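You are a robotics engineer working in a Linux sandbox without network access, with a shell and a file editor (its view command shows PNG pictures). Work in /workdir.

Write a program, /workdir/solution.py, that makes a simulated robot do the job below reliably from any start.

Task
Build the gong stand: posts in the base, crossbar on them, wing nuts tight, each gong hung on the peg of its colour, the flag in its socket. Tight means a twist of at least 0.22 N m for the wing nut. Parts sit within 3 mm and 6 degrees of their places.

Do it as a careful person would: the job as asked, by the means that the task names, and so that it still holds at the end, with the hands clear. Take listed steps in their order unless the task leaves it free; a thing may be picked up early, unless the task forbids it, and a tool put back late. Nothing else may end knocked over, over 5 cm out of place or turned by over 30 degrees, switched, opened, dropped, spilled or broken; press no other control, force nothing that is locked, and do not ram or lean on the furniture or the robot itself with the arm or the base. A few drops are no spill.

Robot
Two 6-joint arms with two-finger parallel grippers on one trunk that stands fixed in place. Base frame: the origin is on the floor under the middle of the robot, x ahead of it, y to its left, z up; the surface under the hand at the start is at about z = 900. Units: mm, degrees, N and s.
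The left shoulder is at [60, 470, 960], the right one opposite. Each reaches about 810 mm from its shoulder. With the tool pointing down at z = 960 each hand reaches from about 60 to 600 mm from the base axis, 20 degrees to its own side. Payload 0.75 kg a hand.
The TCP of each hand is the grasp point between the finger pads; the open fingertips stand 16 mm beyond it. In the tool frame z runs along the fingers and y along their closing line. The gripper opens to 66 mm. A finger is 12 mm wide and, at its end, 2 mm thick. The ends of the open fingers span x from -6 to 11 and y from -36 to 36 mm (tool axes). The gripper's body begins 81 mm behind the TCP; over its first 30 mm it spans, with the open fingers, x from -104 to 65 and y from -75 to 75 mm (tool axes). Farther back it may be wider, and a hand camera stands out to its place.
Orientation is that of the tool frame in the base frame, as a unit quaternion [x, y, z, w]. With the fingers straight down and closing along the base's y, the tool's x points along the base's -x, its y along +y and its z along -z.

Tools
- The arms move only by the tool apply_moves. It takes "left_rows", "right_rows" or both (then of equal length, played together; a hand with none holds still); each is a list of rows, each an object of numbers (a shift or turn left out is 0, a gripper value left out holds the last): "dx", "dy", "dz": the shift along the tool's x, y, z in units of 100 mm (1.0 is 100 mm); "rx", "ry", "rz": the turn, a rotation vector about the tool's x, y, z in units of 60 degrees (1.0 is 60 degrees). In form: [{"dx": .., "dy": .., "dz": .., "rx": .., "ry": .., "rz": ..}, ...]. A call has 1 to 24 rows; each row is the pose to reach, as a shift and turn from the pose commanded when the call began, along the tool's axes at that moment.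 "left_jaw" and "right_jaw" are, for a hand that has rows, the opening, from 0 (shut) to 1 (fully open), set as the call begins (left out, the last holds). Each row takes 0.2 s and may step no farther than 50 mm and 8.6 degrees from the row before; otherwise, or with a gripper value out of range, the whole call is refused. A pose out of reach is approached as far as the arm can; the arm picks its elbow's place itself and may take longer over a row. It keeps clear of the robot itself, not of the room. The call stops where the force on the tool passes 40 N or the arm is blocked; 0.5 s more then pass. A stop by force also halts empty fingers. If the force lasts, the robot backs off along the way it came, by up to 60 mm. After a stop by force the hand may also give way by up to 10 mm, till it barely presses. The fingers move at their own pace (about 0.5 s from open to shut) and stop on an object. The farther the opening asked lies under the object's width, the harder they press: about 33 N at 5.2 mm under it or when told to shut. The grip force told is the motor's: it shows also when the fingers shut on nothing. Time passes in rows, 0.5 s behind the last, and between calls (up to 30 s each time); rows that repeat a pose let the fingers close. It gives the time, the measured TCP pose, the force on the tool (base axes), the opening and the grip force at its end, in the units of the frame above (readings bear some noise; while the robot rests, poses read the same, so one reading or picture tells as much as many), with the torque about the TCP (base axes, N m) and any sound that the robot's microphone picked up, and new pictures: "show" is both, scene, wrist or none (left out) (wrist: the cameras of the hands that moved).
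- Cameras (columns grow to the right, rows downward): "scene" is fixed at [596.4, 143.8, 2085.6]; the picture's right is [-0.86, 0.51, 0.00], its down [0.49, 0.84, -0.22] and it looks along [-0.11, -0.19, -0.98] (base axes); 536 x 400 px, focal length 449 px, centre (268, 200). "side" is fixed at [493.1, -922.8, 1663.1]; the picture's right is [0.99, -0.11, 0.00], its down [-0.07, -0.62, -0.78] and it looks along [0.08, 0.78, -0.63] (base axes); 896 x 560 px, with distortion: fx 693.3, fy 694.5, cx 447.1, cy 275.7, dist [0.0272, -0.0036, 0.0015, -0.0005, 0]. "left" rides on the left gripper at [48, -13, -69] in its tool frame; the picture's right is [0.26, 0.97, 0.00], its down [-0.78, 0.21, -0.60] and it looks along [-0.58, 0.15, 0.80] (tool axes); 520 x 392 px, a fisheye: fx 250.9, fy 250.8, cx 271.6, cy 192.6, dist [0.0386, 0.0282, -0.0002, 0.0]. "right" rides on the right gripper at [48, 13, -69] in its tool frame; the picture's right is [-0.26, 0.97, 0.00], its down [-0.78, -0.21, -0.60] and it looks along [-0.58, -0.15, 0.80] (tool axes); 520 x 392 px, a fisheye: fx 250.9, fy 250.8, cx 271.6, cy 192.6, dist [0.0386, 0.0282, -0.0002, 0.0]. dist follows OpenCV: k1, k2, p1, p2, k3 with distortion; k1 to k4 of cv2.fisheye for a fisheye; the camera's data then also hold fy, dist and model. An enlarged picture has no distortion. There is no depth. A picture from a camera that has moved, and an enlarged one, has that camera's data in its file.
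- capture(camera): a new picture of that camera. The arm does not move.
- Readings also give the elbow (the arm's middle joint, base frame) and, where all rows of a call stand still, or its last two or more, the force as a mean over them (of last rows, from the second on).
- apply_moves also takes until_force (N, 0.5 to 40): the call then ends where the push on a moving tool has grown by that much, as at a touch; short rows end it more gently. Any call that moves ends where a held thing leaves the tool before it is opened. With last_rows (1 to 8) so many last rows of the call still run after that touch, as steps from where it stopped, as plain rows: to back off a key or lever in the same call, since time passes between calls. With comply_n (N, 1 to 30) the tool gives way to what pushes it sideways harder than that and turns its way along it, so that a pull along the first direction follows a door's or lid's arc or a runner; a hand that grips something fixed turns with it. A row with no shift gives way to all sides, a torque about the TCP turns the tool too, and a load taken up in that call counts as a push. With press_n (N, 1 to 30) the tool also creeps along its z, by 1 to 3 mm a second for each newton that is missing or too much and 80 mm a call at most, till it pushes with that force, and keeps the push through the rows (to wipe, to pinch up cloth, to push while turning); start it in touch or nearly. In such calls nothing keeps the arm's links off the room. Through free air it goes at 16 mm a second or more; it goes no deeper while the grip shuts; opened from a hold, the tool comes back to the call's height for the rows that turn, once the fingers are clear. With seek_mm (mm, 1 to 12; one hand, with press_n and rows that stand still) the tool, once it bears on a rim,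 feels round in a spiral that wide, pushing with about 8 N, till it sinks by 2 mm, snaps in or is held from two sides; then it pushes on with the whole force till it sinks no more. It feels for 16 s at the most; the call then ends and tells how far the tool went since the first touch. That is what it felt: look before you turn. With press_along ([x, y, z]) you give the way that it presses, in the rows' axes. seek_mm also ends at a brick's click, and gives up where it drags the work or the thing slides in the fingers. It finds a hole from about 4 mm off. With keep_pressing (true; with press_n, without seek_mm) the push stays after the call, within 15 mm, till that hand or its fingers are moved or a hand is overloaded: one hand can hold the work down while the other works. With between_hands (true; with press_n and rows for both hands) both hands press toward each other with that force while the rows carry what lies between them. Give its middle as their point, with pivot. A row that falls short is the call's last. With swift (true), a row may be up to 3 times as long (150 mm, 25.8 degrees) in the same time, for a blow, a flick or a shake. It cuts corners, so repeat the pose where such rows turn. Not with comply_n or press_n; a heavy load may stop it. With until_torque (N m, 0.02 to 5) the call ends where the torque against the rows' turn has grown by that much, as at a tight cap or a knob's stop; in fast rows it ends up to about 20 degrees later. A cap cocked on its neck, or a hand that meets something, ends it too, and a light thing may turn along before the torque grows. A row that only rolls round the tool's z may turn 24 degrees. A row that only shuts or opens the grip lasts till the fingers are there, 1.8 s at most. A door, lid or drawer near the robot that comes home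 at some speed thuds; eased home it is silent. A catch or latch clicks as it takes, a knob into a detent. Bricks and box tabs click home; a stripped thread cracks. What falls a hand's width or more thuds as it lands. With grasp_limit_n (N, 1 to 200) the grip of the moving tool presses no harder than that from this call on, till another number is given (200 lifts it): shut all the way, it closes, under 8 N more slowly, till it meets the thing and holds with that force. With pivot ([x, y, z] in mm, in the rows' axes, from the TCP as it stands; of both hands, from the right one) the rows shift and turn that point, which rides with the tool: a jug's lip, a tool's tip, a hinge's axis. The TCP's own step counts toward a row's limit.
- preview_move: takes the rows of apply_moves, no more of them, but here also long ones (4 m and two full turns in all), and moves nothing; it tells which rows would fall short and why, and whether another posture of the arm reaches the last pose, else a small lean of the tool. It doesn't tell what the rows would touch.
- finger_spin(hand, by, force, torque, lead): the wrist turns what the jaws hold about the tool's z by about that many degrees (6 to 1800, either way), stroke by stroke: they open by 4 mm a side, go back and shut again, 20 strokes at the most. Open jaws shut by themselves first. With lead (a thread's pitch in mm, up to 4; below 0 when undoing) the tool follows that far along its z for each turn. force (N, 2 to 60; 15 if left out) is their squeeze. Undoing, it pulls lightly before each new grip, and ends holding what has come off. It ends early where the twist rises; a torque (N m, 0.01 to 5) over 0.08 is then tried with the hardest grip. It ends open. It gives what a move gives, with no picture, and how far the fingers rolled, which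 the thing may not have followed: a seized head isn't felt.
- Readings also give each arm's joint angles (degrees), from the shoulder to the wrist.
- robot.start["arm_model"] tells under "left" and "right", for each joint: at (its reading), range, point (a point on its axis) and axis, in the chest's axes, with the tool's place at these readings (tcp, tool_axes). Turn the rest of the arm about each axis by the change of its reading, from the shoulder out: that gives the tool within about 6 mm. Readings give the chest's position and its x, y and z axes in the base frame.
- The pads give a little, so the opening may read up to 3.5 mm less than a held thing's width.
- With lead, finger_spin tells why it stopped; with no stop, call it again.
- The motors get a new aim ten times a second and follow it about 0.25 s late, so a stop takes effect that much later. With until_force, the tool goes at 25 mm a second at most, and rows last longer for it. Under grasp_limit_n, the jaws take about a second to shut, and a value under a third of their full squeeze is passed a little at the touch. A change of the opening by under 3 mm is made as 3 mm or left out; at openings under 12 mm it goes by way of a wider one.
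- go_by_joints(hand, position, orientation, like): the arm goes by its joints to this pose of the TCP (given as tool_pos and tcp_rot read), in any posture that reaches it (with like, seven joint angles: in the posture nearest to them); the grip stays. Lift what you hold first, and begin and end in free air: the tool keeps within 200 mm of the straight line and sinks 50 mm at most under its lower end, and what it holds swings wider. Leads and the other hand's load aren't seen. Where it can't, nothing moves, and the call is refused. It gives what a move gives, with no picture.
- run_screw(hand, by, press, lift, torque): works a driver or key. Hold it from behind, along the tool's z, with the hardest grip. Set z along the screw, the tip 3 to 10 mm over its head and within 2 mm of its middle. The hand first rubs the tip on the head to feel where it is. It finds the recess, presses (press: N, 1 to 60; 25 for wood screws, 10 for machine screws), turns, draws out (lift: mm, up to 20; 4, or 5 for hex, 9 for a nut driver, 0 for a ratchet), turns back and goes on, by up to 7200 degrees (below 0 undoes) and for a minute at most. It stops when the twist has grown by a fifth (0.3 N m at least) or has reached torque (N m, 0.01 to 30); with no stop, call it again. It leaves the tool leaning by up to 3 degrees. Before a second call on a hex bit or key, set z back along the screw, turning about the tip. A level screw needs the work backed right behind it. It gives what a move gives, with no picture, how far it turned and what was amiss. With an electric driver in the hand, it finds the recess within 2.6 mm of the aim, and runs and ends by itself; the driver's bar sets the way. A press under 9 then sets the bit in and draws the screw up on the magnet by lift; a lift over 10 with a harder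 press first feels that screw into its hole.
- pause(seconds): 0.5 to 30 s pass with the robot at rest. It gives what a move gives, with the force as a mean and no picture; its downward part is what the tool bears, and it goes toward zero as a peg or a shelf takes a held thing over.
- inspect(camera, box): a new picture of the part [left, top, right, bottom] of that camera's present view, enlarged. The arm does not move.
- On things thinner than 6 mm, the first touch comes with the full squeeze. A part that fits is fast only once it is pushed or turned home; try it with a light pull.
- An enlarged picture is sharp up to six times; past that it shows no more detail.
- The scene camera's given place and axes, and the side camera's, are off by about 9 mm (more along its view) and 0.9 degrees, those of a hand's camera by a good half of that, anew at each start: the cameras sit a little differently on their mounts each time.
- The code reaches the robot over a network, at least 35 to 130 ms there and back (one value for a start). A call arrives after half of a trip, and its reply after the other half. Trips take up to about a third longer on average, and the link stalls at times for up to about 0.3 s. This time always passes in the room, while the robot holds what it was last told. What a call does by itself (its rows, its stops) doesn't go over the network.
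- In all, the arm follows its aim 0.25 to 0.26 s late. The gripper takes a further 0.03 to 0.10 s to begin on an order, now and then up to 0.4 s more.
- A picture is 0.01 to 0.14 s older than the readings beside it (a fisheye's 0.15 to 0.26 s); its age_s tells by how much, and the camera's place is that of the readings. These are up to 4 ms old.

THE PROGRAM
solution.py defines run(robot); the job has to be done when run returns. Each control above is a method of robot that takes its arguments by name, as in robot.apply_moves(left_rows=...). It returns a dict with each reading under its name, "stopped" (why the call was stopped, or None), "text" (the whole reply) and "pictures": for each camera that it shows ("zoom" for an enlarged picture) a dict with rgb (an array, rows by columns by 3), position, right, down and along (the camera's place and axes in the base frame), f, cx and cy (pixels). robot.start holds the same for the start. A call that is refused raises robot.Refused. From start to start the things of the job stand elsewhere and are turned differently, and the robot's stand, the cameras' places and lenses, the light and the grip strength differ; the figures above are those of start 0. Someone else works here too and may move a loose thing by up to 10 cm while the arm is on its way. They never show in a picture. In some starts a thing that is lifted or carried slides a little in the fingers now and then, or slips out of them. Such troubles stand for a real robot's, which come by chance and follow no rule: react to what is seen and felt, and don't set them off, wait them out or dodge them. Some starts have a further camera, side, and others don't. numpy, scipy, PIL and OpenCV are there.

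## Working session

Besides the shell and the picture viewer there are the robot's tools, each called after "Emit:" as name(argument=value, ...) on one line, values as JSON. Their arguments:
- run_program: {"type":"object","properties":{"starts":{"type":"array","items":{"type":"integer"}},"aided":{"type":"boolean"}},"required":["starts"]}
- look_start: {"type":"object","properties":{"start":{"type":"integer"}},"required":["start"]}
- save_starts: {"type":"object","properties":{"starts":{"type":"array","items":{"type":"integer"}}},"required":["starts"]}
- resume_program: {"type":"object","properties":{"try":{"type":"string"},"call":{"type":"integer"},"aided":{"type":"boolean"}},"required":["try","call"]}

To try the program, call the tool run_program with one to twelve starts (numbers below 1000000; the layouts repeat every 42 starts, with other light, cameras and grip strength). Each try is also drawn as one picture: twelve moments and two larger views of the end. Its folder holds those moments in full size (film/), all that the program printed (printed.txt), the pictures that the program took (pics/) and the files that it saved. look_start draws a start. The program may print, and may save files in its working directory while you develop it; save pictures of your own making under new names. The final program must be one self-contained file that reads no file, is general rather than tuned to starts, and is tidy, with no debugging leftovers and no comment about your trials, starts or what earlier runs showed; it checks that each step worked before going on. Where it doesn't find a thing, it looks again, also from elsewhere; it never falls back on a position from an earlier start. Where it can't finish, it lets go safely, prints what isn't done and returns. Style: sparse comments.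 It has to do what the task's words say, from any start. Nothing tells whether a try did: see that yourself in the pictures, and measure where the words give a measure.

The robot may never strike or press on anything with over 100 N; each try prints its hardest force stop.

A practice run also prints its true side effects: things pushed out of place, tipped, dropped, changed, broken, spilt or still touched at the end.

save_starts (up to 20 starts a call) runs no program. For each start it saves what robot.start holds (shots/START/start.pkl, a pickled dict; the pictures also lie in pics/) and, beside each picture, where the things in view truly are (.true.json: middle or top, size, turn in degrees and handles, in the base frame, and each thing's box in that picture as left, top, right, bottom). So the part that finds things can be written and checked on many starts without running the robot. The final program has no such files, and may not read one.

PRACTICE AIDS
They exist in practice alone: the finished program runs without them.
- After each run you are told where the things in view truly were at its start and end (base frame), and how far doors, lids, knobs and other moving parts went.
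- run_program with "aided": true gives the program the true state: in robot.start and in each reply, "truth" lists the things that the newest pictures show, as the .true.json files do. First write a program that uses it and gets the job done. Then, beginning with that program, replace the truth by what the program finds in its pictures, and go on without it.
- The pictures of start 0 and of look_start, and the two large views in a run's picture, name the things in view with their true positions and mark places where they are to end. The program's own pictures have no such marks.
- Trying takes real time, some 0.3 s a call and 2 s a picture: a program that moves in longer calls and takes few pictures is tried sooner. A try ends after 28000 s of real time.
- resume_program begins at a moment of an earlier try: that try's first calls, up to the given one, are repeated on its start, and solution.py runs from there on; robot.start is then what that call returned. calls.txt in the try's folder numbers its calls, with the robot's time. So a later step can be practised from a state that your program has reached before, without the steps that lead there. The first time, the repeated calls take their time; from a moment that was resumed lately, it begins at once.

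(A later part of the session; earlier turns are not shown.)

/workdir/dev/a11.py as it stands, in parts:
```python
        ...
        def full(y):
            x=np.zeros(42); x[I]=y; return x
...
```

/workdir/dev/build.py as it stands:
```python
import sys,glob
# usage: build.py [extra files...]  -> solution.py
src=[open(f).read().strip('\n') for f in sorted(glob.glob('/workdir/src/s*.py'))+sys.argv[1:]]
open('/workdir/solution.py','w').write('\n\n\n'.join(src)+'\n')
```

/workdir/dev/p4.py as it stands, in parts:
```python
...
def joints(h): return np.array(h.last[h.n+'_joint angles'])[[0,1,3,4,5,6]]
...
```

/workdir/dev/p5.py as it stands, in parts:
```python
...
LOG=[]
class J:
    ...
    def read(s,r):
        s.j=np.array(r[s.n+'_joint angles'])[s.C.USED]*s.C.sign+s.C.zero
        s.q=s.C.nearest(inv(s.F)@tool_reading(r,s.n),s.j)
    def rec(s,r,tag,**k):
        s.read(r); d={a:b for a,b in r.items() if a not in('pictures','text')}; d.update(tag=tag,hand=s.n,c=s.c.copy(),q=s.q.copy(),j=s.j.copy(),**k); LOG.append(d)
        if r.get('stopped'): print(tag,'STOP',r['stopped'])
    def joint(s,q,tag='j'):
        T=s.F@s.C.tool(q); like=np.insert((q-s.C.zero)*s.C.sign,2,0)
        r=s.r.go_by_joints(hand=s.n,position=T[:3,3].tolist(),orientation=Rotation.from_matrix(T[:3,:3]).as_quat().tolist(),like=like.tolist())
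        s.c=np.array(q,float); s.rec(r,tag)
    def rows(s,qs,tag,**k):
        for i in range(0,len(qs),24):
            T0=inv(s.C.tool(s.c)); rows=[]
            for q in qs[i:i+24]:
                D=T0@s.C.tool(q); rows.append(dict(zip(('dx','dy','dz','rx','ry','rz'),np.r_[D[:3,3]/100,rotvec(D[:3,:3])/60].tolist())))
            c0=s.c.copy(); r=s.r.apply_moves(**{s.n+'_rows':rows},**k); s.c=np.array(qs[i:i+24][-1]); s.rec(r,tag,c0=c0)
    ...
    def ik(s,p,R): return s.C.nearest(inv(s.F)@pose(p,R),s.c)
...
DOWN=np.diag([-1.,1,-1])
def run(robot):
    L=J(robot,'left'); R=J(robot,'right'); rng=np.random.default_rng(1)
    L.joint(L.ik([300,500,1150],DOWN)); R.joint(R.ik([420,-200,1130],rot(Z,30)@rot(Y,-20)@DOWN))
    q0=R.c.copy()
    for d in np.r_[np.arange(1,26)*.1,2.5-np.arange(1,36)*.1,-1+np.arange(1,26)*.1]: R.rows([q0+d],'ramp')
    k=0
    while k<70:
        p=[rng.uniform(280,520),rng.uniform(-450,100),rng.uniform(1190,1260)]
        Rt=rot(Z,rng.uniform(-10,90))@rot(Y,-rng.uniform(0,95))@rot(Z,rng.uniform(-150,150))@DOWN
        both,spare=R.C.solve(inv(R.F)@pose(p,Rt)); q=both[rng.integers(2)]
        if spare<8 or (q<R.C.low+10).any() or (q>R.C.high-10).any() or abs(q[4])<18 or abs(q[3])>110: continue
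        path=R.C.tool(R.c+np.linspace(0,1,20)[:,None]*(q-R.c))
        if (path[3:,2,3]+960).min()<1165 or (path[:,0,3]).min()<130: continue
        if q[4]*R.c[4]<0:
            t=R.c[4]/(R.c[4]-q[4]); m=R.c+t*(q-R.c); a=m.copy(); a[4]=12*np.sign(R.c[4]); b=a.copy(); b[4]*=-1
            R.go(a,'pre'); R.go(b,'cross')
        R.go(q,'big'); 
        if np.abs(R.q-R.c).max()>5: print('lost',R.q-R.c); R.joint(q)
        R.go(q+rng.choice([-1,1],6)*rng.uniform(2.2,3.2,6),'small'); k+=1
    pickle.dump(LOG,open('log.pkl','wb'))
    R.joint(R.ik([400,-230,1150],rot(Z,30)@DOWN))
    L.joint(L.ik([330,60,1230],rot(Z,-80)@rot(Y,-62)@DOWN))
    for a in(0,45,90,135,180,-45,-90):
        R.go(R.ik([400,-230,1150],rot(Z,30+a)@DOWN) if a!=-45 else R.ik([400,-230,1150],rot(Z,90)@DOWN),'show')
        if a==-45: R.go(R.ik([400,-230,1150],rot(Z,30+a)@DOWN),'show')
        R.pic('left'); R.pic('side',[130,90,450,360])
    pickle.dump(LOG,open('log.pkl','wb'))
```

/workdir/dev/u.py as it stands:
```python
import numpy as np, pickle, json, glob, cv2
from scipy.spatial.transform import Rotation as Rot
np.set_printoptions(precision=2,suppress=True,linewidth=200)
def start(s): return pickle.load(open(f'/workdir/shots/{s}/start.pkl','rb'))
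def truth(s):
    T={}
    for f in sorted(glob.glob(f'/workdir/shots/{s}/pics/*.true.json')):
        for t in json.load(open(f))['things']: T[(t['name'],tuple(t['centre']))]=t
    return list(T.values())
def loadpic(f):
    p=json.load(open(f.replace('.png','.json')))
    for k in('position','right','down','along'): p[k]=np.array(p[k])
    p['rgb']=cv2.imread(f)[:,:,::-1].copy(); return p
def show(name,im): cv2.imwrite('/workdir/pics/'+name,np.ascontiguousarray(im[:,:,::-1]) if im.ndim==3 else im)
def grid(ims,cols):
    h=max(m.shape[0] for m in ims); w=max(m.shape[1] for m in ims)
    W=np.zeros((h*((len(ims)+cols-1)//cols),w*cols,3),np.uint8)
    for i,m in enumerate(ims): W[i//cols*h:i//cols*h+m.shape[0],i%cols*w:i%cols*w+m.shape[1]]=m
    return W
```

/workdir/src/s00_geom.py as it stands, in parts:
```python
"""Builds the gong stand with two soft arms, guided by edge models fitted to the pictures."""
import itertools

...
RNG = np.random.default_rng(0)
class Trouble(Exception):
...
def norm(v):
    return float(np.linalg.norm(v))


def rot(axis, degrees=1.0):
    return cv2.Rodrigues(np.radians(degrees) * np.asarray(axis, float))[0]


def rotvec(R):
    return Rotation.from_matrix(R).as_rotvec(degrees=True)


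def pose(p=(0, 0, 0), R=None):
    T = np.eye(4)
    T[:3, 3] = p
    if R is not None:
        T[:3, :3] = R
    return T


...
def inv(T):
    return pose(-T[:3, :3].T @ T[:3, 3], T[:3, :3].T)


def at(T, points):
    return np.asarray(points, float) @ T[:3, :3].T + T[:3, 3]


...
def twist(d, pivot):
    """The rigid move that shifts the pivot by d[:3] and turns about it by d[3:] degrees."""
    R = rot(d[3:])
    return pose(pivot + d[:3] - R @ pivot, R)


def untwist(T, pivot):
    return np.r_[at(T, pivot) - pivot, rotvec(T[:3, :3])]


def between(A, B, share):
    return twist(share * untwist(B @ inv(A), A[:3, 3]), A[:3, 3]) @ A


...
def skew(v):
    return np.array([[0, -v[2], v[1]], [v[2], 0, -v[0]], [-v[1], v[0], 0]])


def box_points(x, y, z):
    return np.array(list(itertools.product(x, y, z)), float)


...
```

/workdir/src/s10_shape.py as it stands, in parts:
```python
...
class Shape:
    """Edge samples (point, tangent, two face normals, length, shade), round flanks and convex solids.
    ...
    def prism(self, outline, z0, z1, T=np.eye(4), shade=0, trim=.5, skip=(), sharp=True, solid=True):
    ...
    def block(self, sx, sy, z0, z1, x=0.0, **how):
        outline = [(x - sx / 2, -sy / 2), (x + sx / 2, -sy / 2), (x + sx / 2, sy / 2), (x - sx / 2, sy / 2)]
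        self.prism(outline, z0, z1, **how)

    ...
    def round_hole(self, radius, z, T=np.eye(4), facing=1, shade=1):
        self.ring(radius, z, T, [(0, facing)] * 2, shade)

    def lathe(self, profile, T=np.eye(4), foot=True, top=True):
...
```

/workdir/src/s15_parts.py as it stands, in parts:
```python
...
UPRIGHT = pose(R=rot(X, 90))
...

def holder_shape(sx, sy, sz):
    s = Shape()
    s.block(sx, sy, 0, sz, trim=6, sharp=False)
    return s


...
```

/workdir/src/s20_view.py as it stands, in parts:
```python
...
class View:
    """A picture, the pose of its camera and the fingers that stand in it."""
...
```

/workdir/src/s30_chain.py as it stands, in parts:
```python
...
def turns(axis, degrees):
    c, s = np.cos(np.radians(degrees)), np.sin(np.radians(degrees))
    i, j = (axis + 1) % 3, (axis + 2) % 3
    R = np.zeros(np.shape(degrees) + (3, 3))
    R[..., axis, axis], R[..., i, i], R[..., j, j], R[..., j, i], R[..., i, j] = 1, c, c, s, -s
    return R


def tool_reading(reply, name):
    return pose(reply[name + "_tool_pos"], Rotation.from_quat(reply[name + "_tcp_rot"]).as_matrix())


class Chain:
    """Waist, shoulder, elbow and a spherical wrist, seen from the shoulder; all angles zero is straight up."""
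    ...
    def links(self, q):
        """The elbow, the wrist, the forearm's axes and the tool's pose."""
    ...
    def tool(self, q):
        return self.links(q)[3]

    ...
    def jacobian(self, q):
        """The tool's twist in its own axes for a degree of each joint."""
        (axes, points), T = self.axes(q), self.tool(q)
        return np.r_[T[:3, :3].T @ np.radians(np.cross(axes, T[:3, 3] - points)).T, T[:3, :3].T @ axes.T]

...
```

```bash
cd /workdir/dev; python3 - <<'E'
s=open('p5.py').read(); s=s[:s.index('def run(')]
open('pj.py','w').write(s)
open('p6.py','w').write(s+'''
def run(robot):
    R=J(robot,'right'); R.joint(R.ik([420,-200,1130],rot(Z,30)@rot(Y,-20)@DOWN)); q0=R.c.copy()
    for i in range(8): R.rec(robot.pause(seconds=.5),'pause')
    for i in range(15): R.rows([q0],'zero')
    for i in range(10): R.rows([q0]*8,'zero8')
    for i in range(10): R.rows([q0]*2,'zerouf',until_force=30)
    for i in range(12): R.rows([q0+2]*2,'x'); R.rows([q0+2-2*k/6 for k in range(1,7)],'rep')
    for i in range(12): R.rows([q0+2]*2,'x'); R.rows([q0],'repfast')
    for i in range(12): R.rows([q0+2]*2,'x'); R.joint(q0,'repj')
    pickle.dump(LOG,open('log.pkl','wb'))
''')
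E
python3 build.py p6.py
```

```text
(no output)
```

Emit:
run_program(starts=[1], aided=true)

```text
start 1: the program ran to its end; ended at 131 s after 116 calls; force stops 0; side effects: none; picture: runs/009_start1/film.png
truly, at the start (base frame, mm): gong stand base middle [411.0, -41.0, 917.0], turned -95.0 degrees; square post middle [458.0, -310.0, 974.0], turned -105.0 degrees; square post middle [445.0, -358.0, 974.0], turned -105.0 degrees; white gong middle [304.0, 236.0, 942.0], turned -91.0 degrees; yellow gong middle [379.0, 177.0, 940.0], turned -91.0 degrees; orange gong middle [382.0, 292.0, 938.0], turned -91.0 degrees; red gong middle [306.0, 294.0, 936.0], turned -91.0 degrees; green gong middle [380.0, 235.0, 935.0], turned -91.0 degrees; blue gong middle [303.0, 179.0, 933.0], turned -91.0 degrees; crossbar middle [290.0, -39.0, 914.0], turned -87.0 degrees; wind flag middle [428.0, -423.0, 942.0], turned -105.0 degrees; wing nut middle [315.0, -316.0, 908.0], turned 150.0 degrees; wing nut middle [340.0, -406.0, 908.0], turned -143.0 degrees; slotted gong holder middle [342.0, 236.0, 908.0], turned -91.0 degrees; wax tin lid middle [525.0, -170.0, 919.0], turned -90.0 degrees; paste wax tin middle [525.0, -170.0, 910.0], turned -90.0 degrees
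truly, at the end (base frame, mm): gong stand base middle [411.0, -41.0, 917.0], turned -95.0 degrees; square post middle [458.0, -310.0, 974.0], turned -105.0 degrees; square post middle [445.0, -358.0, 974.0], turned -105.0 degrees; white gong middle [304.0, 236.0, 942.0], turned -91.0 degrees; yellow gong middle [379.0, 177.0, 940.0], turned -91.0 degrees; orange gong middle [382.0, 292.0, 938.0], turned -91.0 degrees; red gong middle [306.0, 294.0, 936.0], turned -91.0 degrees; green gong middle [380.0, 235.0, 935.0], turned -91.0 degrees; blue gong middle [303.0, 179.0, 933.0], turned -91.0 degrees; crossbar middle [290.0, -39.0, 914.0], turned -87.0 degrees; wind flag middle [428.0, -423.0, 942.0], turned -105.0 degrees; wing nut middle [315.0, -316.0, 908.0], turned 150.0 degrees; wing nut middle [340.0, -406.0, 908.0], turned -143.0 degrees; felt wax dauber middle [515.0, -245.0, 927.0], turned -90.0 degrees; wax tin lid middle [525.0, -170.0, 919.0], turned -90.0 degrees; paste wax tin middle [525.0, -170.0, 910.0], turned -90.0 degrees
```

```bash
cd /workdir/dev; python3 - <<'E'
from lib import *
L=pickle.load(open('../runs/009_start1/log.pkl','rb'))
for tag in('pause','zero','zero8','zerouf','rep','repfast','repj'):
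    D=[d for d in L if d['tag']==tag]; E=np.array([d['j']-d['c'] for d in D]); P=np.array([d['right_tool_pos'] for d in D])
    print(tag,E.mean(0),E.std(0),P.std(0),np.diff(P,axis=0).std(0),np.std([d['right_wrist_force'] for d in D],0))
    if tag=='zero': print(np.c_[E,P])
E
```

```text
pause [ 0.11  1.37  0.25 -0.04  0.14  0.58] [0.   0.05 0.07 0.03 0.   0.  ] [0.13 0.15 0.08] [0.05 0.05 0.08] [0.41 0.61 0.39]
zero [ 0.11  1.22  0.41 -0.06  0.14  0.49] [0.   0.06 0.04 0.   0.   0.02] [0.14 0.21 0.07] [0.05 0.06 0.07] [0.34 0.39 0.47]
[[   0.11    1.32    0.33   -0.06    0.14    0.58  421.5  -197.7  1117.7 ]
 [   0.11    1.32    0.33   -0.06    0.14    0.48  421.4  -197.7  1117.7 ]
 [   0.11    1.22    0.33   -0.06    0.14    0.48  421.4  -197.8  1117.7 ]
 [   0.11    1.22    0.43   -0.06    0.14    0.48  421.4  -197.8  1117.7 ]
 [   0.11    1.22    0.43   -0.06    0.14    0.48  421.4  -197.9  1117.7 ]
 [   0.11    1.22    0.43   -0.06    0.14    0.48  421.3  -197.9  1117.8 ]
 [   0.11    1.22    0.43   -0.06    0.14    0.48  421.3  -197.9  1117.8 ]
 [   0.11    1.22    0.43   -0.06    0.14    0.48  421.2  -198.1  1117.6 ]
 [   0.11    1.22    0.43   -0.06    0.14    0.48  421.2  -198.1  1117.6 ]
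 [   0.11    1.22    0.43   -0.06    0.14    0.48  421.2  -198.2  1117.7 ]
 [   0.11    1.22    0.43   -0.06    0.14    0.48  421.1  -198.2  1117.7 ]
 [   0.11    1.22    0.43   -0.06    0.14    0.48  421.1  -198.2  1117.7 ]
 [   0.11    1.12    0.43   -0.06    0.14    0.48  421.1  -198.3  1117.8 ]
 [   0.11    1.12    0.43   -0.06    0.14    0.48  421.1  -198.3  1117.8 ]
 [   0.11    1.12    0.43   -0.06    0.14    0.48  421.1  -198.3  1117.8 ]]
zero8 [ 0.08  1.04  0.53 -0.06  0.08  0.46] [0.05 0.06 0.   0.   0.05 0.04] [0.11 0.16 0.25] [0.06 0.07 0.03] [0.44 0.54 0.36]
zerouf [ 0.01  0.92  0.53 -0.06  0.04  0.38] [0. 0. 0. 0. 0. 0.] [0.03 0.06 0.12] [0.03 0.04 0.05] [0.51 0.39 0.36]
rep [0.13 1.6  0.93 0.16 0.26 0.09] [0.16 0.15 0.24 0.15 0.14 0.19] [0.72 0.98 0.67] [0.88 1.21 1.16] [0.48 0.36 0.32]
repfast [0.11 1.47 1.17 0.07 0.39 0.36] [0.16 0.31 0.55 0.17 0.41 0.17] [1.27 1.08 1.29] [1.56 1.3  1.09] [0.55 0.51 0.26]
repj [0.15 1.59 0.98 0.05 0.41 0.35] [0.08 0.1  0.14 0.12 0.2  0.1 ] [0.33 0.18 0.28] [0.51 0.31 0.46] [0.62 0.48 0.44]
```

```bash
cd /workdir/dev; python3 - <<'E'
s=open('pj.py').read()
open('p6.py','w').write(s+'''
def run(robot):
    R=J(robot,'right'); R.joint(R.ik([420,-200,1130],rot(Z,30)@rot(Y,-20)@DOWN)); q0=R.c.copy()
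    down=[q0+2-2*k/6 for k in range(1,7)]
    for i in range(10): R.joint(q0+2,'x'); R.rows(down,'rep')
    for i in range(10): R.joint(q0+2,'x'); R.rows(down+[q0]*3,'hold')
    for i in range(10): R.joint(q0+2,'x'); R.rows(down,'comply',comply_n=30)
    for i in range(10): R.joint(q0+2,'x'); R.rows(down,'uf',until_force=30)
    for i in range(10): R.joint(q0+2,'x'); R.rows(down,'swift',swift=True)
    for i in range(10): R.joint(q0+2,'x'); R.joint(q0,'repj')
    for d in np.r_[np.arange(1,26)*.1,2.5-np.arange(1,26)*.1]: R.joint(q0+d,'rampj')
    for d in np.r_[np.arange(1,26)*.1,2.5-np.arange(1,26)*.1]: R.rows([q0+d],'rampc',comply_n=30)
    pickle.dump(LOG,open('log.pkl','wb'))
''')
E
python3 build.py p6.py
```

```text
(no output)
```

Emit:
run_program(starts=[1])

```text
start 1: the program ran to its end; ended at 238 s after 221 calls; force stops 0; side effects: none; picture: runs/010_start1/film.png
truly, at the start (base frame, mm): gong stand base middle [411.0, -41.0, 917.0], turned -95.0 degrees; square post middle [458.0, -310.0, 974.0], turned -105.0 degrees; square post middle [445.0, -358.0, 974.0], turned -105.0 degrees; white gong middle [304.0, 236.0, 942.0], turned -91.0 degrees; yellow gong middle [379.0, 177.0, 940.0], turned -91.0 degrees; orange gong middle [382.0, 292.0, 938.0], turned -91.0 degrees; red gong middle [306.0, 294.0, 936.0], turned -91.0 degrees; green gong middle [380.0, 235.0, 935.0], turned -91.0 degrees; blue gong middle [303.0, 179.0, 933.0], turned -91.0 degrees; crossbar middle [290.0, -39.0, 914.0], turned -87.0 degrees; wind flag middle [428.0, -423.0, 942.0], turned -105.0 degrees; wing nut middle [315.0, -316.0, 908.0], turned 150.0 degrees; wing nut middle [340.0, -406.0, 908.0], turned -143.0 degrees; slotted gong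 holder middle [342.0, 236.0, 908.0], turned -91.0 degrees; wax tin lid middle [525.0, -170.0, 919.0], turned -90.0 degrees; paste wax tin middle [525.0, -170.0, 910.0], turned -90.0 degrees
truly, at the end (base frame, mm): gong stand base middle [411.0, -41.0, 917.0], turned -95.0 degrees; square post middle [458.0, -310.0, 974.0], turned -105.0 degrees; square post middle [445.0, -358.0, 974.0], turned -105.0 degrees; white gong middle [304.0, 236.0, 942.0], turned -91.0 degrees; yellow gong middle [379.0, 177.0, 940.0], turned -91.0 degrees; orange gong middle [382.0, 292.0, 938.0], turned -91.0 degrees; red gong middle [306.0, 294.0, 936.0], turned -91.0 degrees; green gong middle [380.0, 235.0, 935.0], turned -91.0 degrees; blue gong middle [303.0, 179.0, 933.0], turned -91.0 degrees; crossbar middle [290.0, -39.0, 914.0], turned -87.0 degrees; wind flag middle [428.0, -423.0, 942.0], turned -105.0 degrees; wing nut middle [315.0, -316.0, 908.0], turned 150.0 degrees; wing nut middle [340.0, -406.0, 908.0], turned -143.0 degrees; felt wax dauber middle [515.0, -245.0, 927.0], turned -90.0 degrees; wax tin lid middle [525.0, -170.0, 919.0], turned -90.0 degrees; paste wax tin middle [525.0, -170.0, 910.0], turned -90.0 degrees
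```

```bash
cd /workdir/dev; python3 - <<'E'
from lib import *
L=pickle.load(open('../runs/010_start1/log.pkl','rb')); C=Chain(start(1)['arm_model']['right'])
for tag in('x','rep','hold','comply','uf','swift','repj'):
    D=[d for d in L if d['tag']==tag]; E=np.array([d['j']-d['c'] for d in D]); P=np.array([d['right_tool_pos'] for d in D])
    print(tag,E.mean(0),E.std(0),P.std(0))
for tag in('rampj','rampc'):
    D=[d for d in L if d['tag']==tag]; print(tag,np.diff([d['t'] for d in D]).mean())
    for d in D[8:26]+D[40:]: print(d['j']-d['c'],(C.tool(d['q'])-C.tool(d['c']))[:3,3])
E
```

```text
x [-0.13  0.32  0.09 -0.2  -0.11 -0.35] [0.08 0.11 0.17 0.12 0.17 0.13] [0.29 0.3  0.31]
rep [0.16 1.48 1.05 0.14 0.21 0.08] [0.1  0.16 0.37 0.13 0.28 0.14] [0.6  0.51 1.01]
hold [0.12 1.59 0.7  0.06 0.38 0.01] [0.11 0.12 0.15 0.07 0.08 0.13] [0.52 0.89 0.71]
comply [0.15 1.56 0.92 0.13 0.33 0.08] [0.05 0.07 0.1  0.08 0.11 0.14] [0.24 0.34 0.55]
uf [0.16 1.48 1.04 0.19 0.27 0.09] [0.1  0.16 0.29 0.13 0.17 0.16] [0.87 0.51 0.74]
swift [0.21 1.59 0.89 0.13 0.33 0.08] [0.06 0.16 0.27 0.08 0.22 0.08] [0.61 0.41 0.81]
repj [0.1  1.56 1.02 0.12 0.38 0.35] [0.07 0.12 0.18 0.11 0.2  0.15] [0.33 0.24 0.21]
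rampj 0.7897959183673467
[-0.29  0.52  0.13 -0.16  0.34 -0.12] [ 1.91 -2.01 -5.33]
[-0.19  0.42  0.33 -0.26 -0.06 -0.02] [ 1.54 -1.21 -5.52]
[-0.29  0.52  0.23 -0.06  0.24 -0.12] [ 1.77 -1.8  -5.81]
[-0.19  0.42  0.23 -0.16 -0.06 -0.02] [ 1.82 -1.18 -4.81]
[-0.29  0.32  0.13 -0.06  0.14 -0.02] [ 1.27 -1.46 -3.71]
[-0.29  0.22  0.53 -0.16 -0.26 -0.02] [ 1.92 -2.03 -4.72]
[-0.29  0.22  0.43  0.04 -0.06 -0.12] [ 1.28 -1.79 -4.63]
[-0.39  0.22  0.63  0.14 -0.16 -0.22] [ 1.04 -2.25 -5.35]
[-0.19  0.22  0.53  0.04 -0.16 -0.22] [ 0.72 -1.31 -4.57]
[-0.29  0.32  0.43  0.14 -0.16 -0.32] [ 1.19 -1.45 -4.49]
[-0.29  0.52  0.43 -0.06  0.24 -0.32] [ 0.67 -1.79 -6.92]
[-0.19  0.52  0.23 -0.16  0.24 -0.22] [ 1.16 -1.43 -5.66]
[-0.19  0.42  0.33 -0.26 -0.06 -0.32] [ 1.55 -1.36 -5.  ]
[-0.29  0.52  0.23 -0.26  0.24 -0.42] [ 1.85 -2.08 -5.04]
[-0.19  0.42  0.23 -0.36 -0.06 -0.32] [ 2.05 -1.8  -4.29]
[-0.29  0.32  0.23 -0.26 -0.06 -0.42] [ 2.46 -2.31 -4.34]
[-0.29  0.42  0.13 -0.26  0.04 -0.42] [ 2.17 -2.02 -4.19]
[-0.19  0.62  0.33 -0.06  0.44 -0.32] [ 0.56 -1.81 -6.84]
[0.31 1.62 0.63 0.04 0.44 0.28] [ -0.69   2.99 -17.13]
[ 0.31  1.62  0.73 -0.06  0.34  0.28] [ -0.52   3.19 -17.14]
[ 0.41  1.62  0.73 -0.06  0.24  0.28] [ -0.74   2.99 -17.56]
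[ 0.31  1.62  0.63 -0.06  0.44  0.28] [ -0.45   2.31 -17.28]
[ 0.31  1.62  0.73 -0.06  0.44  0.28] [ -0.16   2.42 -17.51]
[ 0.31  1.62  0.73 -0.16  0.34  0.38] [  0.04   2.25 -17.84]
[ 0.41  1.72  0.73 -0.06  0.54  0.38] [ -0.75   2.98 -18.27]
[0.21 1.52 0.83 0.04 0.24 0.28] [  0.26   2.21 -17.51]
[ 0.21  1.52  0.83 -0.06  0.14  0.38] [  0.28   2.55 -17.65]
[0.21 1.62 0.83 0.04 0.34 0.38] [  0.1   2.3 -18.3]
rampc 0.7897959183673467
[-0.09  0.52  0.23 -0.26 -0.06  0.08] [ 1.21 -0.41 -5.13]
[-0.19  0.42  0.23 -0.16  0.14  0.08] [ 1.04 -1.11 -4.52]
[-0.19  0.32  0.43 -0.26 -0.16 -0.02] [ 1.57 -1.4  -4.51]
[-0.29  0.22  0.33  0.04 -0.06 -0.12] [ 1.22 -1.58 -4.21]
[-0.29  0.12  0.43 -0.06 -0.26 -0.22] [ 1.87 -1.96 -3.81]
[-0.29  0.22  0.53  0.04 -0.16 -0.12] [ 1.12 -1.73 -5.02]
[-0.29  0.32  0.43  0.14  0.04 -0.22] [ 0.98 -1.89 -5.13]
[-0.19  0.22  0.43  0.04 -0.06 -0.12] [ 0.64 -1.15 -3.95]
[-0.29  0.22  0.33  0.04 -0.06 -0.22] [ 1.12 -1.31 -3.57]
[-0.19  0.52  0.33 -0.06  0.34 -0.22] [ 0.59 -1.75 -5.99]
[-0.29  0.42  0.23 -0.16  0.14 -0.22] [ 1.57 -1.99 -5.12]
[-0.09  0.32  0.43 -0.26 -0.06 -0.22] [ 1.06 -1.53 -5.46]
[-0.19  0.52  0.33 -0.16  0.34 -0.32] [ 0.65 -2.46 -6.2 ]
[-0.19  0.42  0.43 -0.26 -0.06 -0.22] [ 1.45 -1.98 -5.64]
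[-0.29  0.32  0.43 -0.26  0.34 -0.32] [ 0.65 -3.   -5.29]
[-0.19  0.32  0.43 -0.36  0.04 -0.22] [ 1.36 -2.31 -4.84]
[-0.19  0.42  0.33 -0.26  0.24 -0.22] [ 0.87 -2.22 -5.19]
[-0.09  0.62  0.43 -0.16  0.14 -0.12] [ 0.86 -1.01 -6.94]
[0.21 1.52 0.63 0.04 0.54 0.28] [ -0.99   2.29 -16.43]
[ 0.31  1.62  0.63 -0.06  0.24  0.38] [ -0.52   3.19 -16.94]
[ 0.31  1.62  0.63 -0.06  0.24  0.28] [  0.36   3.09 -16.86]
[ 0.31  1.72  0.73 -0.06  0.34  0.28] [ -0.15   2.91 -17.58]
[ 0.41  1.52  0.73 -0.16  0.24  0.38] [ -0.36   2.82 -16.81]
[ 0.21  1.62  0.73 -0.06  0.44  0.28] [ -0.06   2.15 -17.44]
[ 0.31  1.62  0.73 -0.16  0.34  0.38] [  0.15   2.78 -17.47]
[ 0.41  1.42  0.73 -0.26  0.24  0.48] [ -0.24   2.91 -16.31]
[ 0.21  1.52  0.73 -0.16  0.34  0.38] [  0.28   1.85 -17.35]
[ 0.31  1.52  0.73 -0.26  0.24  0.38] [  0.4   2.6 -16.9]
```

```bash
cd /workdir; python3 - <<'E'
s=open('src/s15_parts.py').read()
s=s.replace('''def holder_shape(''','''def nut_shape():
    s = Shape()
    s.lathe([(8.5, .2), (8.5, 11.8)])
    s.round_hole(3.3, 11.4)
    s.round_hole(3.3, .6, facing=-1)
    for turn in (0, 180):
        s.prism([(8, 2.9), (15.8, 8.1), (17.8, 20.6), (12.5, 22.7), (8, 12.5)], -1.95, 1.95,
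                pose(R=rot(Z, turn)) @ UPRIGHT, trim=1, skip=(4,), sharp=False)
    return s


def flag_shape():
    s = Shape()
    s.lathe([(4, 0), (4, 12)], top=False)
    s.lathe([(6, 12), (6, 40.2), (2, 44)], top=False)
    s.lathe([(2, 44), (2, 75)], foot=False)
    s.prism([(2, 50), (36.2, 62), (2, 74.4)], -.75, .75, UPRIGHT, skip=(2,), sharp=False)
    return s


def holder_shape(''')
open('src/s15_parts.py','w').write(s)
E
cat > src/s25_space.py <<'E'
# ---------------------------------------------------------------- clearance

def box(x, y, z, T=np.eye(4)):
    low, high = np.array([x, y, z], float).T
    return T @ pose((low + high) / 2), (high - low) / 2


def skin(boxes, step):
    """Points on the faces of boxes."""
    points = []
    for T, half in boxes:
        grid = box_points(*(np.linspace(-h, h, int(np.ceil(2 * h / step)) + 1) for h in half))
        points.append(at(T, grid[(np.abs(grid) > half - 1e-6).any(1)]))
    return np.vstack(points)


def box_distance(local, half):
    out = np.abs(local) - half
    return np.sqrt((np.maximum(out, 0) ** 2).sum(-1)) + np.minimum(out.max(-1), 0)


def placed_boxes(boxes, T):
    return [(T @ B, half) for B, half in boxes]


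class Cloud:
    """Surface points, each with the room that it asks for, in bunches that speed up the test against boxes."""

    FAR = 15.0

    def __init__(self, points, radius):
        bunches, todo = [], [np.c_[points, np.broadcast_to(radius, len(points))]]
        while todo:
            p = todo.pop()
            if len(p) <= 24:
                bunches.append(np.resize(p, (24, 4)))
            else:
                todo += np.array_split(p[p[:, np.ptp(p[:, :3], axis=0).argmax()].argsort()], 2)
        self.bunches = np.array(bunches)
        self.centres = self.bunches[..., :3].mean(1)
        self.bounds = (np.linalg.norm(self.bunches[..., :3] - self.centres[:, None], axis=2)
                       + self.bunches[..., 3]).max(1)

    def gaps(self, poses, boxes):
        """The least gap to the boxes at each pose, up to FAR."""
        poses = np.reshape(poses, (-1, 4, 4))
        gaps = np.full(len(poses), self.FAR)
        if not boxes or not len(poses):
            return gaps
        halves = np.array([half for _, half in boxes])
        local = np.linalg.inv(np.array([T for T, _ in boxes])) @ poses[:, None]
        middle = self.centres.mean(0)
        whole = (np.linalg.norm(self.centres - middle, axis=1) + self.bounds).max()
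        m, b = np.nonzero(box_distance(local[..., :3, :3] @ middle + local[..., :3, 3], halves) < whole + self.FAR)
        R, t = local[m, b, :3, :3].swapaxes(1, 2), local[m, b, None, :3, 3]
        k, g = np.nonzero(box_distance(self.centres @ R + t, halves[b, None]) < self.bounds + self.FAR)
        near = box_distance(self.bunches[g, :, :3] @ R[k] + t[k], halves[b[k], None]) - self.bunches[g, :, 3]
        np.minimum.at(gaps, m[k], near.min(1))
        return gaps


HAND = [box((-30, 32), (-76, 76), (-100, -80)), box((-26, 26), (-28, 28), (-225, -100)),
        box((-23, 23), (-22, 22), (-14, 14), pose((-81, 0, -111), rot(Y, 25))),
        box((-62, -26), (-16, 16), (-140, -108)), box((32, 68), (-26, 26), (-94, -60))]
FOREARM = [box((-35, 35), (-35, 35), (-40, 310))]
FOREARM_CLOUD = Cloud(np.outer(np.arange(-20, 311, 22), Z), 48)
# Rows of z, least and most x, inner and outer y of a finger
FINGER = np.array([(16, -.3, 9.4, 0, 2.6), (-25, -14.8, 17.8, 3.8, 20), (-43, -21, 31, 5, 30),
                   (-60, -27, 35, 6, 33), (-80, -27, 35, 7, 33)])
FINGER_LEVELS = np.array([16, 12.5, 9, 5, 1, -4, -10, -17, -25, -34, -43, -52, -61, -70, -80])


def finger_section(z):
    return [np.interp(-z, -FINGER[:, 0], FINGER[:, k]) for k in range(1, 5)]


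def hand_boxes(width):
    boxes = list(HAND)
    for front, back in zip(FINGER_LEVELS[::2], FINGER_LEVELS[2::2]):
        x0, x1, _, outer = finger_section(.3 * front + .7 * back)
        y = width / 2 + np.array([finger_section(front)[2], outer])
        boxes += [box((x0, x1), y, (back, front)), box((x0, x1), -y[::-1], (back, front))]
    return boxes


@functools.lru_cache(None)
def hand_cloud(width):
    points = [skin(HAND, 13)]
    for z in FINGER_LEVELS:
        x0, x1, inner, outer = finger_section(z)
        for side in (-1, 1):
            points.append(box_points(np.linspace(x0, x1, 4 if z > -20 else 6),
                                     side * (width / 2 + np.linspace(inner, outer, 2 if z > 0 else 3)), [z]))
    points = np.vstack(points)
    return Cloud(points, np.interp(points[:, 2], (-80, -25, 12), (5, 2, 0)))
E
sed -i 's/^import itertools$/import functools\nimport itertools/' src/s00_geom.py
cat > src/s35_world.py <<'E'
# ---------------------------------------------------------------- what is known of the world

def carry(T, pivot):
    """Turns a twist in T's own axes into one in the world's axes about the pivot."""
    R = T[:3, :3]
    return np.block([[R, np.radians(skew(T[:3, 3] - pivot) @ R)], [0 * R, R]])


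class Beliefs:
    """A Kalman filter over the errors of all frames: cameras, arms and things."""

    def __init__(self):
        self.frames, self.cov = [], np.zeros((0, 0))

    def effect(self, a, b, pivot):
        return a.effect(pivot) - (b.effect(pivot) if b else 0)

    def spread(self, a, b, pivot):
        H = self.effect(a, b, pivot)
        return H @ self.cov @ H.T

    def learn(self, a, b, pivot, rows, values, noise, gate=np.inf):
        """Takes in that rows times a's twist against b equals the values, unless that is too much of a surprise."""
        H = rows @ self.effect(a, b, pivot)
        link = self.cov @ H.T
        weigh = np.linalg.inv(H @ link + noise)
        if values @ weigh @ values > gate:
            return False
        self.cov = self.cov - link @ weigh @ link.T
        self.cov = (self.cov + self.cov.T) / 2
        errors = link @ weigh @ values
        for frame_ in self.frames:
            frame_.nudge(errors[frame_.slot])
        return True

    def tell(self, a, b, W, sigmas):
        """Takes in that a lies at W against b, to within sigmas along and about W's axes."""
        rows = np.linalg.inv(carry(W, W[:3, 3]))
        self.learn(a, b, W[:3, 3], rows, rows @ untwist(W @ inv(a.W), W[:3, 3]), np.diag(np.square(sigmas)))


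class Frame:
    def __init__(self, beliefs, T, sigmas, parent=None):
        self.beliefs, self.T, self.parent = beliefs, T, parent
        self.slot = slice(len(beliefs.cov), len(beliefs.cov) + 6)
        beliefs.cov = np.pad(beliefs.cov, (0, 6))
        beliefs.cov[self.slot, self.slot] = np.diag(np.square(sigmas))
        beliefs.frames.append(self)

    @property
    def W(self):
        return self.parent.W @ self.T if self.parent else self.T

    def own_effect(self, pivot):
        return carry(self.W, pivot)

    def effect(self, pivot):
        H = self.parent.effect(pivot) if self.parent else np.zeros((6, len(self.beliefs.cov)))
        H[:, self.slot] += self.own_effect(pivot)
        return H

    def nudge(self, d):
        self.T = self.T @ twist(d, 0 * Z)

    def fade(self, keep):
        self.beliefs.cov[self.slot] *= keep
        self.beliefs.cov[:, self.slot] *= keep

    def loosen(self, sigmas, about=None):
        """Adds doubt along and about the axes of a world pose, or the frame's own."""
        about = self.W if about is None else about
        A = np.linalg.solve(carry(self.W, about[:3, 3]), carry(about, about[:3, 3]))
        self.beliefs.cov[self.slot, self.slot] += (A * np.square(sigmas)) @ A.T

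    def attach(self, parent):
        W, A = self.W, np.eye(len(self.beliefs.cov))
        A[self.slot] = np.linalg.solve(carry(W, W[:3, 3]), self.beliefs.effect(self, parent, W[:3, 3]))
        self.beliefs.cov = A @ self.beliefs.cov @ A.T
        self.parent, self.T = parent, inv(parent.W) @ W if parent else W

    def put(self, W, sigmas, parent=None, about=None):
        self.parent, self.T = parent, inv(parent.W) @ W if parent else W
        self.fade(0)
        self.loosen(sigmas, about)

    def rides_on(self, other):
        return self is other or (self.parent is not None and self.parent.rides_on(other))


class Joints(Frame):
    """The pose that the joint readings give, with the errors of their zeros."""

    def __init__(self, beliefs, chain, parent):
        super().__init__(beliefs, np.eye(4), (1, 1, 1, 2.5, 2.5, 2.5), parent)
        self.chain, self.read, self.offset = chain, np.zeros(6), np.zeros(6)

    def own_effect(self, pivot):
        return carry(self.W, pivot) @ self.chain.jacobian(self.read + self.offset)

    def nudge(self, d):
        self.offset = self.offset + d
        self.T = self.chain.tool(self.read + self.offset)
E
cat > src/s40_arm.py <<'E'
# ---------------------------------------------------------------- moving an arm

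DOWN = np.diag([-1.0, 1, -1])
OPEN = 66


def eased(count):
    t = np.arange(1, count + 1) / count
    return t * t * (3 - 2 * t)


def joint_path(a, b, count):
    """A straight way in the joints, save that the wrist stops rolling while it passes through its straight."""
    t = np.r_[0, eased(count)]
    rolled = t
    if a[4] * b[4] < 0:
        rolled = np.r_[0, np.cumsum(np.diff(t) * (np.abs(a[4] + (t[1:] + t[:-1]) / 2 * (b[4] - a[4])) > 10) + 1e-9)]
        rolled /= rolled[-1]
    return (a + np.c_[t, t, t, rolled, t, rolled] * (b - a))[1:]


class Arm:
    def __init__(self, world, name):
        start, beliefs = world.robot.start, world.beliefs
        self.world, self.name, self.side = world, name, 1 if name == "left" else -1
        self.chain = Chain(start["arm_model"][name])
        chest = pose(start["chest position"], Rotation.from_matrix(np.transpose(start["chest axes"])).as_matrix())
        self.stand = chest @ pose(self.chain.shoulder)
        self.foot = Frame(beliefs, self.stand, (6, 6, 3, .6, .6, .6))
        self.joints = Joints(beliefs, self.chain, self.foot)
        self.tool = Frame(beliefs, np.eye(4), 6 * [.1], self.joints)
        mount = inv(tool_reading(start, name)) @ View(start["pictures"][name]).told
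        self.camera = Frame(beliefs, mount, (5, 5, 6, .4, .4, .4), self.tool)
        self.take_readings(start)
        self.aim, self.way, self.bias = self.q, np.zeros(6), np.zeros(6)
        self.jaw, self.held = self.width, None

    @property
    def q(self):
        return self.joints.read

    @property
    def W(self):
        return self.tool.W

    def take_readings(self, reply):
        chain, name = self.chain, self.name
        angles = np.array(reply[name + "_joint angles"])[chain.USED] * chain.sign + chain.zero
        q = chain.nearest(inv(self.stand) @ tool_reading(reply, name), angles)
        change = np.abs(q - self.q).sum()
        keep = np.exp(-change / 150)
        self.tool.T = twist(keep * untwist(self.tool.T, 0 * Z), 0 * Z)
        self.tool.fade(keep)
        self.joints.read = q
        self.joints.nudge(0)
        self.tool.loosen(np.sqrt(1.003 + .04 * min(change, 3) - keep ** 2) * np.array([.4, .4, .4, .15, .15, .15]))
        self.width = reply[name + "_width"]
        self.wrench = np.r_[reply[name + "_wrist_force"], reply[name + "_wrist_torque"]]

    def solve(self, W):
        """Joint readings in both wrist postures for true tool poses, and how well the arm is placed there."""
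        both, spare = self.chain.solve(inv(self.foot.W) @ W @ inv(self.tool.T))
        both = both - self.joints.offset
        room = np.minimum(both - self.chain.low, self.chain.high - both).min(-1)
        return both, np.minimum.reduce(np.broadcast_arrays(
            room - 4, np.abs(both[..., 4]) - 14, spare[..., None] - 7, self.fold_gap(both)))

    def nearest(self, W, like):
        offset = self.joints.offset
        return self.chain.nearest(inv(self.foot.W) @ W @ inv(self.tool.T), like + offset) - offset

    def fold_gap(self, q):
        """The gap between the hand's outer parts and its own forearm."""
        back = -(turns(2, -q[..., 5]) @ turns(1, -q[..., 4]))[..., 2]
        parts = np.array([(-85, 0, 85), (0, 62, 110), (0, -62, 110)])
        along = np.maximum(back @ parts.T, 0)
        return (np.sqrt((parts ** 2).sum(1) - along ** 2) - (62, 50, 50)).min(-1)

    def poses(self, q):
        """True poses of the tool and of the forearm."""
        elbow, _, axes, T = self.chain.links(q + self.joints.offset)
        forearm = T.copy()
        forearm[..., :3, :3], forearm[..., :3, 3] = axes, elbow
        return self.foot.W @ T @ self.tool.T, self.foot.W @ forearm

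    def boxes(self, q=None, width=None):
        tool, forearm = self.poses(self.q if q is None else q)
        return placed_boxes(hand_boxes(self.width if width is None else width), tool) + placed_boxes(FOREARM, forearm)

    def gaps(self, q, boxes, width, load=None):
        tool, forearm = self.poses(q)
        gaps = np.minimum(hand_cloud(round(width)).gaps(tool, boxes), FOREARM_CLOUD.gaps(forearm, boxes))
        return gaps if load is None else np.minimum(gaps, load[0].gaps(tool @ load[1], boxes))

    def lag(self, q, way):
        """How far the aim has to lie from the joints, against their sag and friction."""
        (axes, points), (_, wrist, _, T) = self.chain.axes(q), self.chain.links(q)
        near, far = ((np.cross(p - points, -Z) * axes).sum(1) / 1000 for p in (wrist, T[:3, 3]))
        sag = near * (0, 1.7, 1.5, 0, 0, 0) + far * (0, .5, .7, 1, .5, 0)
        return way * (.2, .08 + .55 * abs(sag[1]), .3, .1, .1, .15) - sag + self.bias

    def send(self, aims, jaw=None, **how):
        """Plays rows to these joint aims; tells why it stopped, if it did."""
        if jaw is not None:
            self.jaw = jaw
            how[self.name + "_jaw"] = float(np.clip(jaw / OPEN, 0, 1))
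        todo = list(aims)
        while todo:
            rows, origin, last = [], inv(self.chain.tool(self.aim)), np.eye(4)
            while todo and len(rows) < 24:
                T = origin @ self.chain.tool(todo[0])
                step = inv(last) @ T
                if norm(step[:3, 3]) > 48 or norm(rotvec(step[:3, :3])) > 8.3:
                    todo.insert(0, (self.aim + todo[0]) / 2)
                    continue
                values = np.r_[T[:3, 3] / 100, rotvec(T[:3, :3]) / 60]
                rows.append(dict(zip(("dx", "dy", "dz", "rx", "ry", "rz"), values.tolist())))
                self.aim, last = todo.pop(0), T
            reply = self.world.act("apply_moves", **{self.name + "_rows": rows}, **how)
            if reply["stopped"]:
                self.aim = self.q + self.lag(self.q, self.way)
                return reply["stopped"]
        return None

    def play(self, path, touching=False, **how):
        """Follows joint readings, one a row. In free air it learns from what it misses by."""
        aims, last = [], self.q
        for q in path:
            self.way, last = np.clip(self.way + (q - last) / .15, -1, 1), q
            aims.append(q + self.lag(q, self.way))
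        stopped = self.send(aims, **how)
        miss = path[-1] - self.q
        if not touching and not stopped and np.abs(miss).max() < 2.5:
            self.bias = np.clip(self.bias + .5 * miss, -1.2, 1.2)
        return stopped

    def path_through(self, poses, like=None):
        path = [self.q if like is None else like]
        for W in poses:
            path.append(self.nearest(W, path[-1]))
        path = np.array(path)
        if ((path[1:] < self.chain.low + 1).any() or (path[1:] > self.chain.high - 1).any()
                or path[1:, 2].min() < 9 or np.abs(np.diff(path, axis=0)).max() > 30):
            raise Trouble("the way is out of the %s arm's reach" % self.name)
        return path[1:]

    def line(self, W, step=12.0, start=None, **how):
        start = self.W if start is None else start
        d = untwist(W @ inv(start), start[:3, 3])
        count = int(max(norm(d[:3]) / step, 2.5 * norm(d[3:]) / step)) + 2
        return self.play(self.path_through([between(start, W, t) for t in eased(count)]), **how)

    def settle(self, W, within=.6, point=(0, 0, 0), loose=None, tries=8):
        """Corrects till a point of the tool is where the pose puts it; along the loose way less is asked."""
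        for _ in range(tries):
            miss = at(W, point) - at(self.W, point)
            if loose is not None:
                miss -= .7 * loose * (miss @ loose)
            if norm(miss) < within and norm(rotvec(W[:3, :3] @ self.W[:3, :3].T)) < .8:
                return True
            self.line(W)
        return False

    def set_jaw(self, opening, **how):
        self.send([self.aim] * 4, opening, **how)

    def route(self, goal):
        """Joint postures to pass through, found by trying by-ways."""
        boxes = self.world.boxes(self)
        load = self.held and (self.held.kind.cloud, inv(self.W) @ self.held.W)
        ends = self.gaps(np.array([self.q, goal]), boxes, self.width, load)

        def free(a, b):
            if a[4] * b[4] < 0 and np.abs(b - a)[[3, 5]].max() > 6 * (abs(a[4] - b[4]) - 20):
                return False
            path = joint_path(a, b, int(np.abs(b - a) @ (1, 1, .8, .4, .4, .3) / 1.4) + 3)
            tips = self.poses(path)[0][:, :3, 3]
            need = np.minimum.reduce([np.full(len(path), 12.0)] + [
                gap - 1.5 + .12 * np.abs(path - end) @ (6, 6, 5, 2, 2, 1) for gap, end in zip(ends, (self.q, goal))])
            return bool(tips[:, 0].min() > min(170, self.W[0, 3] - 5) and self.fold_gap(path).min() > -4
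                        and (self.gaps(path, boxes, self.width, load) > need).all())

        if free(self.q, goal):
            return [goal]
        trees = [[self.q]], [[goal]]
        for attempt in range(400):
            via = self.q + RNG.choice([0, .5, 1, RNG.random()]) * (goal - self.q)
            via += min(.3 + attempt / 30, 3) * (RNG.normal(size=6) * (10, 7, 9, 12, 12, 12) - (0, 10, 4, 0, 0, 0))
            via = np.clip(via, np.maximum(self.chain.low + 5, (-120, -60, 20, -180, -180, -180)), self.chain.high - 5)
            if abs(via[4]) < 15 or self.gaps(via, boxes, self.width, load)[0] < 12:
                continue
            found = []
            for tree in trees:
                ways = sorted(tree[1:], key=lambda way: norm(way[-1] - via))[:2]
                found.append(next((way + [via] for way in tree[:1] + ways if free(way[-1], via)), None))
                tree += [found[-1]] if found[-1] else []
            if all(found):
                return found[0][1:] + found[1][-2::-1]
        raise Trouble("no free way for the %s arm" % self.name)

    def travel(self, goal):
        path = [self.q]
        for via in self.route(goal):
            size = np.abs(via - path[-1])
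            pace = 5 if self.held else 7
            path += list(joint_path(path[-1], via, int(max(size[:3].sum() * 1.3, size[3:].sum() * .9) / pace) + 3))
        stopped = self.play(path[1:])
        if stopped or np.abs(self.q - goal).max() > 5:
            raise Trouble("the %s arm was held up: %s" % (self.name, stopped or (self.q - goal).round()))

    def go_by_joints(self, q):
        aim = q + self.lag(q, 0)
        T = self.stand @ self.chain.tool(aim)
        self.world.act("go_by_joints", hand=self.name, position=T[:3, 3].tolist(),
                       orientation=Rotation.from_matrix(T[:3, :3]).as_quat().tolist(),
                       like=np.insert((aim - self.chain.zero) * self.chain.sign, 2, 0).tolist())
        self.aim = aim
E
```

```text
(no output)
```

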